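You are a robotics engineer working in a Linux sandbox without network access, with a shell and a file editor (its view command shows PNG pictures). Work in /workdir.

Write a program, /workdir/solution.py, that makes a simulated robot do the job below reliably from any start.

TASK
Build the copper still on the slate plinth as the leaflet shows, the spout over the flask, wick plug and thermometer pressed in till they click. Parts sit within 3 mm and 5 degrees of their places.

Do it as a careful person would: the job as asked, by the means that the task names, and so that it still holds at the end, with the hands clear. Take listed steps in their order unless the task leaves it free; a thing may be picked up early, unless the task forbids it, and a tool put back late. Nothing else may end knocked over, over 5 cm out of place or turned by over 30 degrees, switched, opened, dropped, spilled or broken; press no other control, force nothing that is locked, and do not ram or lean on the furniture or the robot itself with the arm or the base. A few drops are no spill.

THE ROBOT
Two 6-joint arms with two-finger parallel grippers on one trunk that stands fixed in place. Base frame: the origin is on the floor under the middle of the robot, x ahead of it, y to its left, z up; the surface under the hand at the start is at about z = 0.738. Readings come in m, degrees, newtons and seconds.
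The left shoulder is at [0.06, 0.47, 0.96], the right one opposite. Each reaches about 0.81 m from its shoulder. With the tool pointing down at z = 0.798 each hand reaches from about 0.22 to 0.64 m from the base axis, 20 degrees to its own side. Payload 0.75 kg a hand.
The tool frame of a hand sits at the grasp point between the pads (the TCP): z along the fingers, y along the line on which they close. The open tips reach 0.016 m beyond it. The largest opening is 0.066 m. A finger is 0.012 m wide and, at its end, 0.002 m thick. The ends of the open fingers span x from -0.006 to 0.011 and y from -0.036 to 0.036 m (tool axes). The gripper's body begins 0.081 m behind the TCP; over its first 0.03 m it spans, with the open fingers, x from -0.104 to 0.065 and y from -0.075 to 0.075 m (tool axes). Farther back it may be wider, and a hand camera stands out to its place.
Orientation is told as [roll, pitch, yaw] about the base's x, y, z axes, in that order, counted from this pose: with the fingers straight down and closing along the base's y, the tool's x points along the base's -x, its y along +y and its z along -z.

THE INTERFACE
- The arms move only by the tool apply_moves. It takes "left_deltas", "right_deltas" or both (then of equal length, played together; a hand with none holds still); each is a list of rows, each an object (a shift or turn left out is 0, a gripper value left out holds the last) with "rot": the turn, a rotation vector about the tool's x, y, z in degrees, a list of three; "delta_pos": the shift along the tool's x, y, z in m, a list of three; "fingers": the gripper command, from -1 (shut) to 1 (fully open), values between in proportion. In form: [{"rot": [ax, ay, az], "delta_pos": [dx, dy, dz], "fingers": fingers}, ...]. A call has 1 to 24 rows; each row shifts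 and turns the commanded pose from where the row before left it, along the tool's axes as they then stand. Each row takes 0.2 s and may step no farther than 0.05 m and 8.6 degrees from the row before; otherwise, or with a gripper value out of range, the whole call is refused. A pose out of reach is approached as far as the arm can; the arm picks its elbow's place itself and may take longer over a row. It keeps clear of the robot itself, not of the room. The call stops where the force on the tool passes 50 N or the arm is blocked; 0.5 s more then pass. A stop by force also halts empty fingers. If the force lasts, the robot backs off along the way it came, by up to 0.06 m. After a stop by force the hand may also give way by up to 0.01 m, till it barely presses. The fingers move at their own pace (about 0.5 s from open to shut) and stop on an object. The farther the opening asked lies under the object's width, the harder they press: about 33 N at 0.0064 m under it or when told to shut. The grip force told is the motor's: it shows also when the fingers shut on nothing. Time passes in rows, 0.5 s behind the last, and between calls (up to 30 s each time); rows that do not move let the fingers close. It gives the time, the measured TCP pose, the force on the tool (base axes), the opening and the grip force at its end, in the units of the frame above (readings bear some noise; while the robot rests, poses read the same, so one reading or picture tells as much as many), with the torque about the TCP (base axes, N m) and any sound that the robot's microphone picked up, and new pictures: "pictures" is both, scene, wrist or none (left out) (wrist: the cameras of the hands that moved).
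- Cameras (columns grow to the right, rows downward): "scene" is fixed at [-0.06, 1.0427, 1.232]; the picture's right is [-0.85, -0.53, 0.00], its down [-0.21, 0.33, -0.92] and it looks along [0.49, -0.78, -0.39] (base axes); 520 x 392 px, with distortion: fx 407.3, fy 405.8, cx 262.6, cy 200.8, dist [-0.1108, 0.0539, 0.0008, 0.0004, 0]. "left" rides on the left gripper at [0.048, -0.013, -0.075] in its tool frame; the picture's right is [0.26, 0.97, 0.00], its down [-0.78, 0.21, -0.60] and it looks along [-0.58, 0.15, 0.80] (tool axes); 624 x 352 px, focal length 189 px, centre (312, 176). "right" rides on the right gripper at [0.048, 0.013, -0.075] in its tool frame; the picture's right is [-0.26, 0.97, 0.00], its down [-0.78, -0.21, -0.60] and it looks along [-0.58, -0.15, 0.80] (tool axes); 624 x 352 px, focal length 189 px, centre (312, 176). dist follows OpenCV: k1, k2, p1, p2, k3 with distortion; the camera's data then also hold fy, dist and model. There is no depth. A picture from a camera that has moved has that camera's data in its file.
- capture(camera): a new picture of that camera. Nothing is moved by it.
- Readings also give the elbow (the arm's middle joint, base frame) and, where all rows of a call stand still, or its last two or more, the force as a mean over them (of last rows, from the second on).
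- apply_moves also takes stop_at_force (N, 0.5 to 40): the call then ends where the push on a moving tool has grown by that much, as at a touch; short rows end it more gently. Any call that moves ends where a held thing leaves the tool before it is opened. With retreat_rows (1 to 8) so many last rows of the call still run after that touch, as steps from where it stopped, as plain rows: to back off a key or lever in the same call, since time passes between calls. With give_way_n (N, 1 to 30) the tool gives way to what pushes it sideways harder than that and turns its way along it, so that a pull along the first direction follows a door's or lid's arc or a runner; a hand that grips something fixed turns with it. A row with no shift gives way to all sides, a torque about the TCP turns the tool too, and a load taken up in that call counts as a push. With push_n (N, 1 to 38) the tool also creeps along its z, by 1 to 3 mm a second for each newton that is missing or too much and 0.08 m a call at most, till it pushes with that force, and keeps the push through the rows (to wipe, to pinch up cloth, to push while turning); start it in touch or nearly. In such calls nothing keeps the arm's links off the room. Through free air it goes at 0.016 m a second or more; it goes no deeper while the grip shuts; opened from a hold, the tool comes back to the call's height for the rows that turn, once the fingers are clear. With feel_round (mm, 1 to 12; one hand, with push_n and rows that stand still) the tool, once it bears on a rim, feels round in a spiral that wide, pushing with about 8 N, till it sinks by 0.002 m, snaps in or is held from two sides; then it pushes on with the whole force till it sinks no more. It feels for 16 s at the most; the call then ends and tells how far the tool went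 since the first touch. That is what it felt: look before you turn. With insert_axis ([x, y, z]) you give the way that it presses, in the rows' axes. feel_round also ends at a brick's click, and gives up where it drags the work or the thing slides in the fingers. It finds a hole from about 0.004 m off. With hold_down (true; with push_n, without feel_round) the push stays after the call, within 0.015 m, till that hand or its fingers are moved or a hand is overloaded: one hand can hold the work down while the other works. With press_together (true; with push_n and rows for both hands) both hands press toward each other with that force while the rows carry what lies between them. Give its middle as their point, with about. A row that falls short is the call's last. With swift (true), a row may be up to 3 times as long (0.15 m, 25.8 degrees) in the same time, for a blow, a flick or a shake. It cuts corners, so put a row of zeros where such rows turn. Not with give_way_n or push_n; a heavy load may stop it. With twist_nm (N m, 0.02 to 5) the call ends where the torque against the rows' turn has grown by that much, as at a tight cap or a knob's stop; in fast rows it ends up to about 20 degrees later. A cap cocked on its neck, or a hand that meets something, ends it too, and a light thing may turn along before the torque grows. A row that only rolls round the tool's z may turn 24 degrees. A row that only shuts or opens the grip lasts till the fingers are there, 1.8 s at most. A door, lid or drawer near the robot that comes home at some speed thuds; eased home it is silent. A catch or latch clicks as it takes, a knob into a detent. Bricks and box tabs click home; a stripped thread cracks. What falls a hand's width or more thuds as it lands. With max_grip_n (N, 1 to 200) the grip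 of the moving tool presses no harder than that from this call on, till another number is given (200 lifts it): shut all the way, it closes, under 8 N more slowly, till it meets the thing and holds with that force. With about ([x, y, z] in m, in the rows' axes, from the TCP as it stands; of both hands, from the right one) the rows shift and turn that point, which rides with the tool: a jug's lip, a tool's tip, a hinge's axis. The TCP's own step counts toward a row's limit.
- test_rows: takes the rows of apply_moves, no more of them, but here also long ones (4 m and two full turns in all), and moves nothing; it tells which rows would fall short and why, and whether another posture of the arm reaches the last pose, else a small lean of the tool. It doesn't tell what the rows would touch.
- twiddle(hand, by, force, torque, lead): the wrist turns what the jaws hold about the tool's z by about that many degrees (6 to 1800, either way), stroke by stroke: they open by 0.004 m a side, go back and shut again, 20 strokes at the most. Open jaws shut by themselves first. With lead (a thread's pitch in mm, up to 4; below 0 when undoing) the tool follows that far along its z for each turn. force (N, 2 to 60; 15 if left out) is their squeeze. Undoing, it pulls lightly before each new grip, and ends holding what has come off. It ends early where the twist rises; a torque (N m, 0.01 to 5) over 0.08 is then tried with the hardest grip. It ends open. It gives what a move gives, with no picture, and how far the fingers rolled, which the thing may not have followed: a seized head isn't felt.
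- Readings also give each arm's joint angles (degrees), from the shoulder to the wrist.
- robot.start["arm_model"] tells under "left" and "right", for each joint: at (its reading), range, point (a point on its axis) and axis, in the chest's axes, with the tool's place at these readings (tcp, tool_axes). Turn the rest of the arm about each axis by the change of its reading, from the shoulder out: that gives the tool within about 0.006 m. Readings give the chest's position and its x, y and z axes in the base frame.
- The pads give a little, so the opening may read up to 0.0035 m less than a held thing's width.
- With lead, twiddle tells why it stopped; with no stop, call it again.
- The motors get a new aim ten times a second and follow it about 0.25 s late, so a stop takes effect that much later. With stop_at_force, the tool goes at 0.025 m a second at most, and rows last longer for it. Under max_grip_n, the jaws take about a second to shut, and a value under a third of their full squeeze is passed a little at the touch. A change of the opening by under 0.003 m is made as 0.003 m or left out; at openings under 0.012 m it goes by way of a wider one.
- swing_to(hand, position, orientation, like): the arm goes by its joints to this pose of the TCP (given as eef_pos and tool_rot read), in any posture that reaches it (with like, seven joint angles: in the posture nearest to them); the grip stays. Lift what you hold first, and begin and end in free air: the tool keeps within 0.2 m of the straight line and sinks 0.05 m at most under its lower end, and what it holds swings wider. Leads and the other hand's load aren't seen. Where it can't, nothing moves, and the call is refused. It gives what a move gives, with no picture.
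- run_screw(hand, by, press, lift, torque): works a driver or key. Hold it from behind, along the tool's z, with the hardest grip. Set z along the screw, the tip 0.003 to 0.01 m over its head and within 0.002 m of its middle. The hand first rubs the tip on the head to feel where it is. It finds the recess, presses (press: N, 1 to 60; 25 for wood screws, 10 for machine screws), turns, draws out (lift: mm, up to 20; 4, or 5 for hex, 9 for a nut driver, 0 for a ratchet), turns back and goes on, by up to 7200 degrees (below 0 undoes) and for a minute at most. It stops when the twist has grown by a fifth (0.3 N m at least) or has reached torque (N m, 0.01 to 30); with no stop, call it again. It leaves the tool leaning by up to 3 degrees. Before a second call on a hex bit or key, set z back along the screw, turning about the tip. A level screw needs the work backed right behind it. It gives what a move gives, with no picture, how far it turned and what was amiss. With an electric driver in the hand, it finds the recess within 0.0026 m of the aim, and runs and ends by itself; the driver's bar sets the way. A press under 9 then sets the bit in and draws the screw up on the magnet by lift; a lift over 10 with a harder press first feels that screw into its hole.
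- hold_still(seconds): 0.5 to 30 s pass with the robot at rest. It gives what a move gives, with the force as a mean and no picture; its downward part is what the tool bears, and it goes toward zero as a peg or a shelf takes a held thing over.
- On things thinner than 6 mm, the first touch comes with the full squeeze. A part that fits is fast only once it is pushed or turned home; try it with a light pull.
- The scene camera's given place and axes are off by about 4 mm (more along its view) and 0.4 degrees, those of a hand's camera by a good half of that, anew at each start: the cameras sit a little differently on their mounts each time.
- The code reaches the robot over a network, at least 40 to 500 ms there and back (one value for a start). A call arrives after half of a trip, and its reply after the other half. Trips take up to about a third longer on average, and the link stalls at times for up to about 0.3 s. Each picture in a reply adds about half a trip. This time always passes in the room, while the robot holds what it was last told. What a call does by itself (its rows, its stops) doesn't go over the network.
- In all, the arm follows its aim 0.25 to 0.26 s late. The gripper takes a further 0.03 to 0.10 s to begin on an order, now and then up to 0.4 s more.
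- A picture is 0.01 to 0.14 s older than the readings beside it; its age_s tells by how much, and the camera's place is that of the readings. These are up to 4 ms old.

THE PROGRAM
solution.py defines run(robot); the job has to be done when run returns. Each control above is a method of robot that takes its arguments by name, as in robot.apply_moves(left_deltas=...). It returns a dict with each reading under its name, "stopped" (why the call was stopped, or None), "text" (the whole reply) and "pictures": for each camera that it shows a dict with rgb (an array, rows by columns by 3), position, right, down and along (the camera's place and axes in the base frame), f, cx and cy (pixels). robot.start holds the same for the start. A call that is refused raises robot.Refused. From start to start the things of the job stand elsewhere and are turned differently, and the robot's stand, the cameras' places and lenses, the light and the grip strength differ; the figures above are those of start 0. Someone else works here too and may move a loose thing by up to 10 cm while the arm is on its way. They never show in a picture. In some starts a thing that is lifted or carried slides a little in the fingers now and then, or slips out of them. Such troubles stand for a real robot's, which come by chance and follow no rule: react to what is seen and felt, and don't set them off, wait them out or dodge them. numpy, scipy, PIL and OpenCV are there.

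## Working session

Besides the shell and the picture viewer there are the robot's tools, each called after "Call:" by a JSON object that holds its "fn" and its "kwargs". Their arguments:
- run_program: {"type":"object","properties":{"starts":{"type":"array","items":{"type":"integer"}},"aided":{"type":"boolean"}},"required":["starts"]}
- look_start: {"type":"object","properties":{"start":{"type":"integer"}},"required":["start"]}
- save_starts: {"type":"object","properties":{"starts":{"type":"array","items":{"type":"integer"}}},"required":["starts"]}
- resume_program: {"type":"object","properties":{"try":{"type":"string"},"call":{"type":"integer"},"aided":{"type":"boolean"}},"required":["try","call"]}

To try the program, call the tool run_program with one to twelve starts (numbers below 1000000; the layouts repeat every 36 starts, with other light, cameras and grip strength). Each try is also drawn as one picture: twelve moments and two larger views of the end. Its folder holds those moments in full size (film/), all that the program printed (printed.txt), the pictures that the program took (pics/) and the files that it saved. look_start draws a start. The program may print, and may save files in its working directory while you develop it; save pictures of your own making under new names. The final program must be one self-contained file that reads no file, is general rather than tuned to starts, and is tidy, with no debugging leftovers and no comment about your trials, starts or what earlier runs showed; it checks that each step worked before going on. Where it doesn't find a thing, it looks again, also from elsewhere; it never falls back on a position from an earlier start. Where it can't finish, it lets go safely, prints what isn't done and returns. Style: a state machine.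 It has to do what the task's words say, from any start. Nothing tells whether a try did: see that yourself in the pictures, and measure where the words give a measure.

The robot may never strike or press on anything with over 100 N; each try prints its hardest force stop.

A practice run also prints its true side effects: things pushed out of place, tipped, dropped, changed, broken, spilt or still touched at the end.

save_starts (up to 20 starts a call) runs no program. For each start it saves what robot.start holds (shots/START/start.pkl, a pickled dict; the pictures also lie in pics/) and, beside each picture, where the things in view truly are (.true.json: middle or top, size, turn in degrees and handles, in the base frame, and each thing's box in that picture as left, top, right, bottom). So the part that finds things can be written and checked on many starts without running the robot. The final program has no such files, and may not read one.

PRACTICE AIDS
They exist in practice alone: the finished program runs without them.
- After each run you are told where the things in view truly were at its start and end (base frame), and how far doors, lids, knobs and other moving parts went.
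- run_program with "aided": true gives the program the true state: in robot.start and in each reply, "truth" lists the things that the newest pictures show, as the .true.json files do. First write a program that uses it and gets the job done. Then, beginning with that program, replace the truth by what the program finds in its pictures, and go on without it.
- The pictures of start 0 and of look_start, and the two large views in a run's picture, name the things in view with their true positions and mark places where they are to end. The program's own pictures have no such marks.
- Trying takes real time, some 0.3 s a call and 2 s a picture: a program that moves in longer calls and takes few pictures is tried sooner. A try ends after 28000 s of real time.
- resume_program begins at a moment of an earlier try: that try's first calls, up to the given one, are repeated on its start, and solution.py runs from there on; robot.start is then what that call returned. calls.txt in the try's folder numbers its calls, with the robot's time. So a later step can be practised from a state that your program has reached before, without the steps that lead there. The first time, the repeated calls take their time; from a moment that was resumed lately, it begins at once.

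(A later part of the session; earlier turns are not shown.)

View /workdir/v/m.png

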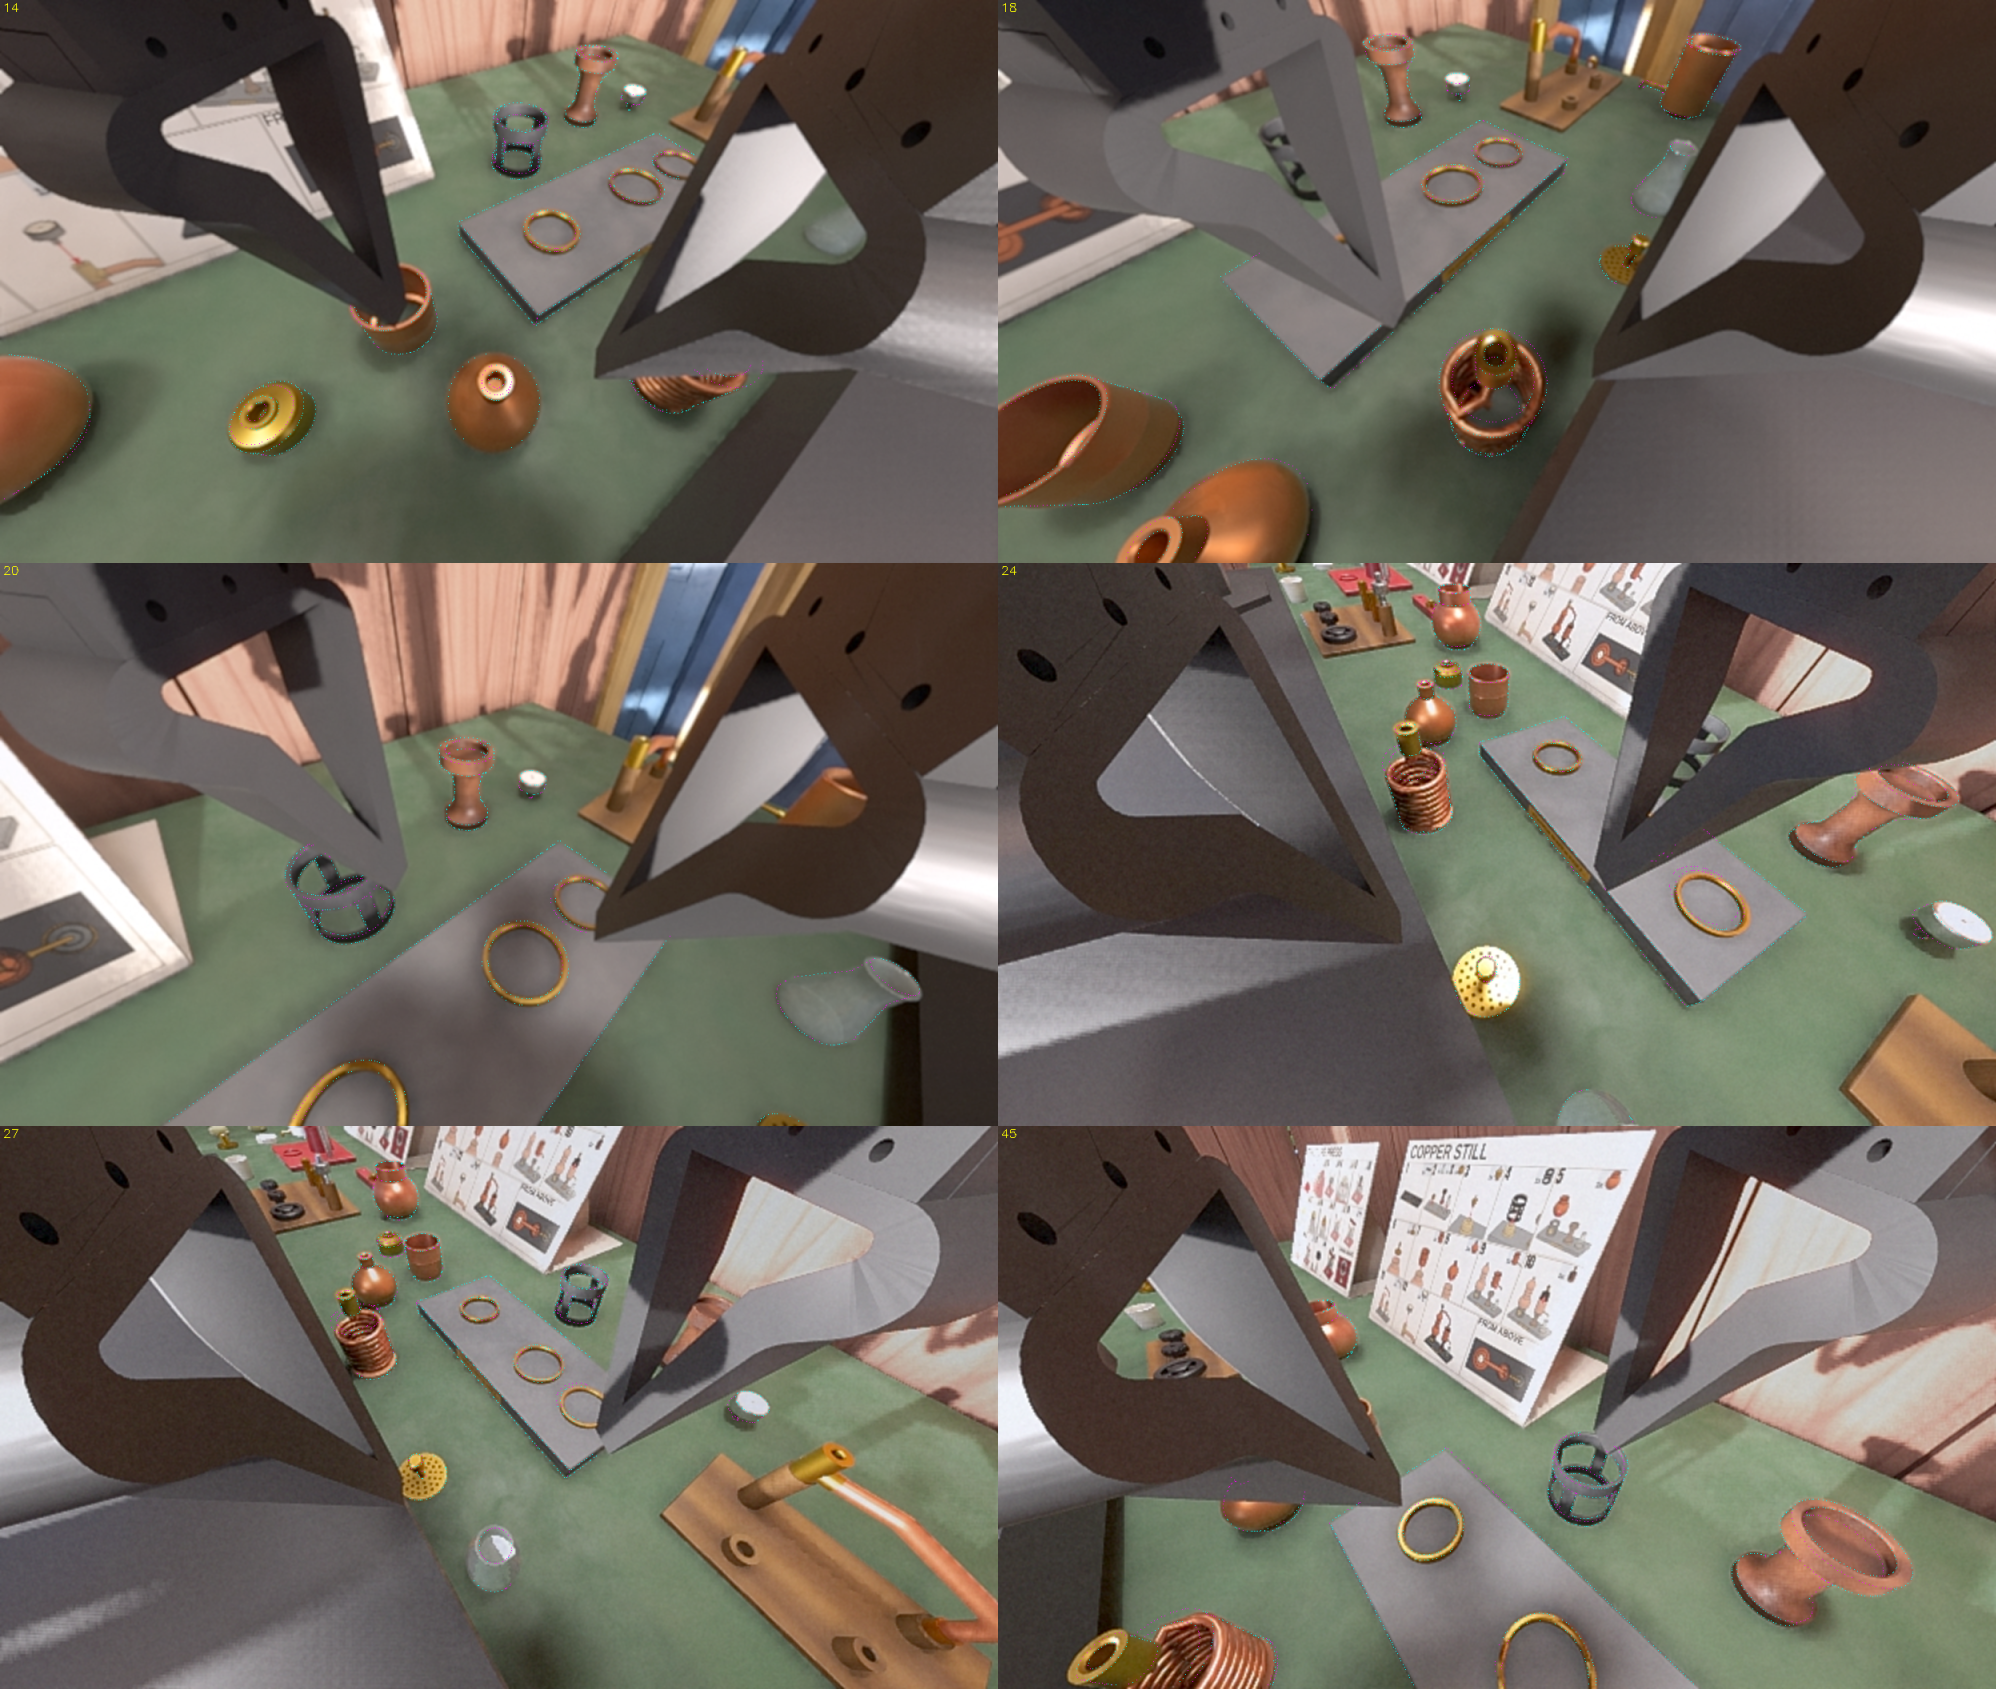

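```bash
cd /workdir && ls -la && wc -l src/*.py exp/*.py *.py
```

```text
total 96
drwxr-xr-x  9 agent agent 4096 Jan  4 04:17 .
drwxr-xr-x 22 root  root  4096 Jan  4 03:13 ..
drwxr-xr-x  2 agent agent 4096 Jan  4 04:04 exp
-rw-r--r--  1 agent agent 3555 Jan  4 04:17 lab.py
-rw-r--r--  1 agent agent  453 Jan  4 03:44 lst.py
-rw-r--r--  1 agent agent  756 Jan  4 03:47 mont.py
drwxr-xr-x  2 agent agent 4096 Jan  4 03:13 pics
-rw-r--r--  1 agent agent 1695 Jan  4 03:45 plot_layouts.py
drwxr-xr-x  9 agent agent 4096 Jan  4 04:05 runs
drwxr-xr-x 45 agent agent 4096 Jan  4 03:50 shots
-rw-r--r--  1 agent agent  497 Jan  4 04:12 show.py
-rw-r--r--  1 agent agent 3473 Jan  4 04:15 shp.py
-rw-r--r--  1 agent agent 8979 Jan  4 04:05 solution.py
drwxr-xr-x  2 agent agent 4096 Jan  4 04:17 src
drwxr-xr-x  3 agent agent 4096 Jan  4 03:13 start0
-rw-r--r--  1 agent agent 1015 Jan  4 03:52 t1.py
-rw-r--r--  1 agent agent 1545 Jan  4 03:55 t2.py
-rw-r--r--  1 agent agent  344 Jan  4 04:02 t3.py
-rw-r--r--  1 agent agent 1716 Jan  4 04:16 t4.py
-rw-r--r--  1 agent agent  436 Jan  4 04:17 t5.py
drwxr-xr-x  2 agent agent 4096 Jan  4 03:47 v
   84 src/a_geom.py
  169 src/b_solids.py
  159 src/d_view.py
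   80 src/e_fit.py
   52 exp/arm2.py
   48 exp/base.py
    8 exp/e1.py
   17 exp/e2.py
   25 exp/e3.py
   39 exp/e4.py
   29 exp/kin.py
   60 lab.py
   10 lst.py
   15 mont.py
   27 plot_layouts.py
   10 show.py
   34 shp.py
  168 solution.py
   19 t1.py
   26 t2.py
    8 t3.py
   22 t4.py
    9 t5.py
 1118 total
```

```bash
cd /workdir && cat src/a_geom.py src/b_solids.py
```

```text
import math
from dataclasses import dataclass, field

import cv2
import numpy as np
from scipy.interpolate import CubicSpline
from scipy.spatial.transform import Rotation

MM = 1e-3
UP = np.array([0.0, 0.0, 1.0])


# ---------------------------------------------------------------- poses (4 x 4 matrices)

def unit(v):
    v = np.asarray(v, float)
    return v / np.maximum(np.linalg.norm(v, axis=-1, keepdims=True), 1e-12)


def wrap(degrees):
    return (degrees + 180.0) % 360.0 - 180.0


def pose(position=(0, 0, 0), rotation=None):
    T = np.eye(4)
    T[:3, 3] = position
    if rotation is not None:
        T[:3, :3] = rotation
    return T


def rot(axis, degrees):
    """Turn about the x, y or z axis (0, 1, 2); degrees may be an array."""
    a = np.radians(degrees)
    i, j = (axis + 1) % 3, (axis + 2) % 3
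    R = np.zeros(np.shape(a) + (3, 3))
    R[..., axis, axis] = 1.0
    R[..., i, i] = R[..., j, j] = np.cos(a)
    R[..., j, i] = np.sin(a)
    R[..., i, j] = -np.sin(a)
    return R


def turn(rotvec):
    return cv2.Rodrigues(np.asarray(rotvec, float))[0]


def rotvec(R):
    return Rotation.from_matrix(R[:3, :3]).as_rotvec()


def turn_between(a, b):
    """The least turn that takes direction a to direction b."""
    axis = np.cross(a, b)
    angle = math.atan2(np.linalg.norm(axis), np.dot(a, b))
    if np.linalg.norm(axis) < 1e-9:
        axis = np.cross(a, [0.6, 0.8, 0.0])
    return turn(unit(axis) * angle)


def angle_between(a, b):
    return math.degrees(math.atan2(np.linalg.norm(np.cross(a, b)), np.dot(a, b)))


def heading(v):
    return math.degrees(math.atan2(v[1], v[0]))


def inv(T):
    return pose(-T[:3, :3].T @ T[:3, 3], T[:3, :3].T)


def apply(T, points):
    return np.asarray(points) @ T[:3, :3].T + T[:3, 3]


def shifted(T, offset):
    return pose(T[:3, 3] + offset, T[:3, :3])


def nudged(T, step, pivot):
    """T shifted by step[:3] and turned by the rotation vector step[3:] about pivot."""
    R = turn(step[3:])
    return pose(pivot + step[:3] + R @ (T[:3, 3] - pivot), R @ T[:3, :3])


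# ---------------------------------------------------------------- solids

def curve(*points, pieces=4):
    """A smooth run of profile points through the given ones."""
    points = np.array(points, float)
    s = np.r_[0, np.cumsum(np.linalg.norm(np.diff(points, axis=0), axis=1))]
    return CubicSpline(s, points)(np.linspace(0, s[-1], pieces * (len(points) - 1) + 1)).tolist()


class Lathe:
    """A solid of revolution. The profile (radius, height in mm) runs up its outside."""

    def __init__(self, stuff, profile, frame=None, rims=True, limbs=True):
        self.stuff, self.frame = stuff, np.eye(4) if frame is None else frame
        p = np.array(profile, float) * MM
        self.start, self.run = p[:-1], np.diff(p, axis=0)
        normal = unit(self.run[:, ::-1] * [1, -1])
        closed = np.allclose(p[0], p[-1])
        before = np.vstack([normal[-1 if closed else 0], normal])
        after = np.vstack([normal, normal[0 if closed else -1]])
        sharp = (before * after).sum(1) < math.cos(math.radians(28))
        mean = unit(before + after)
        points, normals = [], []
        for i, run in enumerate(self.run):
            count = max(1, int(np.linalg.norm(run) / (0.7 * MM)))
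            s = (np.arange(count)[:, None] + 0.5) / count
            a, b = (normal[i] if sharp[k] else mean[k] for k in (i, i + 1))
            if np.linalg.norm(run) > 6 * MM:
                a = b = normal[i]
            points.append(p[i] + s * run)
            normals.append(unit(a + s * (b - a)))
        self.skin, self.skin_normal = np.vstack(points), np.vstack(normals)
        self.limbs = limbs
        creases = [np.zeros((0, 9))]
        for i in np.flatnonzero(sharp[:len(p) - closed]) if rims else ():
            a = np.linspace(0, 2 * np.pi, max(24, int(p[i, 0] * 4.5 / MM)), endpoint=False)
            c, s, o = np.cos(a), np.sin(a), np.ones_like(a)
            creases.append(np.c_[p[i, 0] * c, p[i, 0] * s, p[i, 1] * o, -s, c, 0 * o,
                                 mean[i, 0] * c, mean[i, 0] * s, mean[i, 1] * o])
        self.creases = np.vstack(creases)

    def limb(self, eye):
        """Points where the smooth surface turns away from the eye, with their normals."""
        (r, z), (nr, nz) = self.skin.T, self.skin_normal.T
        with np.errstate(all="ignore"):
            c = (r - nz * (eye[2] - z) / nr) / math.hypot(eye[0], eye[1])
        k = np.flatnonzero((np.abs(c) < 1) & (nr > 0) & self.limbs)
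        a = math.atan2(eye[1], eye[0]) + np.r_[np.arccos(c[k]), -np.arccos(c[k])]
        k = np.r_[k, k]
        return (np.c_[r[k] * np.cos(a), r[k] * np.sin(a), z[k]],
                np.c_[nr[k] * np.cos(a), nr[k] * np.sin(a), nz[k]])

    def hit(self, eye, rays):
        """How far along each ray the solid is met (inf where it is missed)."""
        dz = np.where(np.abs(rays[:, 2:]) < 1e-5, 1e-5, rays[:, 2:])
        t0, t1 = (self.start[:, 1] - eye[2]) / dz, self.run[:, 1] / dz
        dd, od = (rays[:, :2] ** 2).sum(1, keepdims=True), rays[:, :2] @ eye[:2, None]
        r0, dr = self.start[:, 0], self.run[:, 0]
        a = dd * t1 * t1 - dr * dr
        b = t1 * (dd * t0 + od) - r0 * dr
        c = t0 * (dd * t0 + 2 * od) + eye[:2] @ eye[:2] - r0 * r0
        best = np.full(len(rays), np.inf)
        with np.errstate(all="ignore"):
            root = np.sqrt(b * b - a * c)
            for s in ((-b - root) / a, (-b + root) / a):
                t = t0 + s * t1
                best = np.minimum(best, np.where((s >= 0) & (s <= 1) & (t > 0), t, np.inf).min(1))
        return best

    def cloud(self, spacing):
        """Points spread over the surface, with their normals."""
        out = []
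        stride = max(1, int(spacing / (0.7 * MM)))
        for (r, z), (nr, nz) in zip(self.skin[::stride], self.skin_normal[::stride]):
            a = np.linspace(0, 2 * np.pi, max(4, int(2 * np.pi * r / spacing)), endpoint=False) + z * 500
            out.append(np.c_[r * np.cos(a), r * np.sin(a), z + 0 * a, nr * np.cos(a), nr * np.sin(a), nz + 0 * a])
        return np.vstack(out)


class Block:
    """A box between two corners (mm)."""

    def __init__(self, stuff, low, high, frame=None, edges=(0, 1, 2)):
        self.stuff, self.frame = stuff, np.eye(4) if frame is None else frame
        self.low, self.high = np.array(low, float) * MM, np.array(high, float) * MM
        creases = [np.zeros((0, 9))]
        for k in edges:
            i, j = (k + 1) % 3, (k + 2) % 3
            count = max(2, int((self.high[k] - self.low[k]) / (1.5 * MM)))
            for si in (-1, 1):
                for sj in (-1, 1):
                    e = np.zeros((count, 9))
                    e[:, k] = np.linspace(self.low[k], self.high[k], count + 2)[1:-1]
                    e[:, i] = (self.high if si > 0 else self.low)[i]
                    e[:, j] = (self.high if sj > 0 else self.low)[j]
                    e[:, 3 + k], e[:, 6 + i], e[:, 6 + j] = 1, si * 0.707, sj * 0.707
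                    creases.append(e)
        self.creases = np.vstack(creases)

    def limb(self, eye):
        return np.zeros((0, 3)), np.zeros((0, 3))

    def hit(self, eye, rays):
        with np.errstate(all="ignore"):
            a, b = (self.low - eye) / rays, (self.high - eye) / rays
        near, far = np.minimum(a, b).max(1), np.maximum(a, b).min(1)
        return np.where((near <= far) & (near > 0), near, np.inf)

    def cloud(self, spacing):
        out = []
        for k in range(3):
            for side, sign in ((self.low, -1), (self.high, 1)):
                axes = [np.linspace(a, b, max(1, int((b - a) / spacing)) + 2)[1:-1]
                        for a, b in zip(self.low, self.high)]
                axes[k] = side[k:k + 1]
                p = np.stack(np.meshgrid(*axes), -1).reshape(-1, 3)
                out.append(np.c_[p, np.tile(sign * np.eye(3)[k], (len(p), 1))])
        return np.vstack(out)


def rod(stuff, radius, a, b, rims=False):
    """A cylinder between two points (mm)."""
    a, b = np.array(a, float), np.array(b, float)
    length = np.linalg.norm(b - a)
    return Lathe(stuff, [(0, 0), (radius, 0), (radius, length), (0, length)],
                 pose(a * MM, turn_between(UP, b - a)), rims)


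class Shape:
    """A rigid thing made of several solids, with its foot at z = 0."""

    def __init__(self, *solids):
        self.solids = solids
        clouds = [s.cloud(3 * MM) for s in solids]
        self.points = np.vstack([apply(s.frame, c[:, :3]) for s, c in zip(solids, clouds)])
        self.normals = np.vstack([c[:, 3:] @ s.frame[:3, :3].T for s, c in zip(solids, clouds)])
        self.stuff = np.concatenate([np.full(len(c), s.stuff) for s, c in zip(solids, clouds)])
        self.low, self.high = self.points.min(0), self.points.max(0)
        self.middle = (self.low + self.high) / 2
        self.radius = np.linalg.norm(self.points - self.middle, axis=1).max() + 3 * MM
        self.back = [inv(s.frame) for s in solids]
        self.creases = np.vstack([np.hstack([apply(s.frame, s.creases[:, :3]),
                                             s.creases[:, 3:6] @ s.frame[:3, :3].T,
                                             s.creases[:, 6:] @ s.frame[:3, :3].T]) for s in solids])

    def outline(self, eye):
        """Edge points, normals of the planes through eye and edge, and outward directions."""
        p, tangent, out = self.creases[:, :3], self.creases[:, 3:6], self.creases[:, 6:]
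        across = unit(np.cross(tangent, p - eye))
        across *= np.where((across * out).sum(1, keepdims=True) < 0, -1, 1)
        rows = [np.hstack([p, across, out])]
        for solid, back in zip(self.solids, self.back):
            p, n = solid.limb(apply(back, eye))
            n = n @ back[:3, :3]
            rows.append(np.hstack([apply(solid.frame, p), n, n]))
        rows = np.vstack(rows)
        return rows[:, :3], rows[:, 3:6], rows[:, 6:]

    def hit(self, eye, rays):
        """How far along each unit ray the thing is met (inf where it is missed)."""
        to = self.middle - eye
        near = np.flatnonzero(to @ to - (rays @ to) ** 2 < self.radius ** 2)
        depth = np.full(len(rays), np.inf)
        if len(near):
            depth[near] = np.min([s.hit(apply(back, eye), rays[near] @ back[:3, :3].T)
                                  for s, back in zip(self.solids, self.back)], axis=0)
        return depth
```

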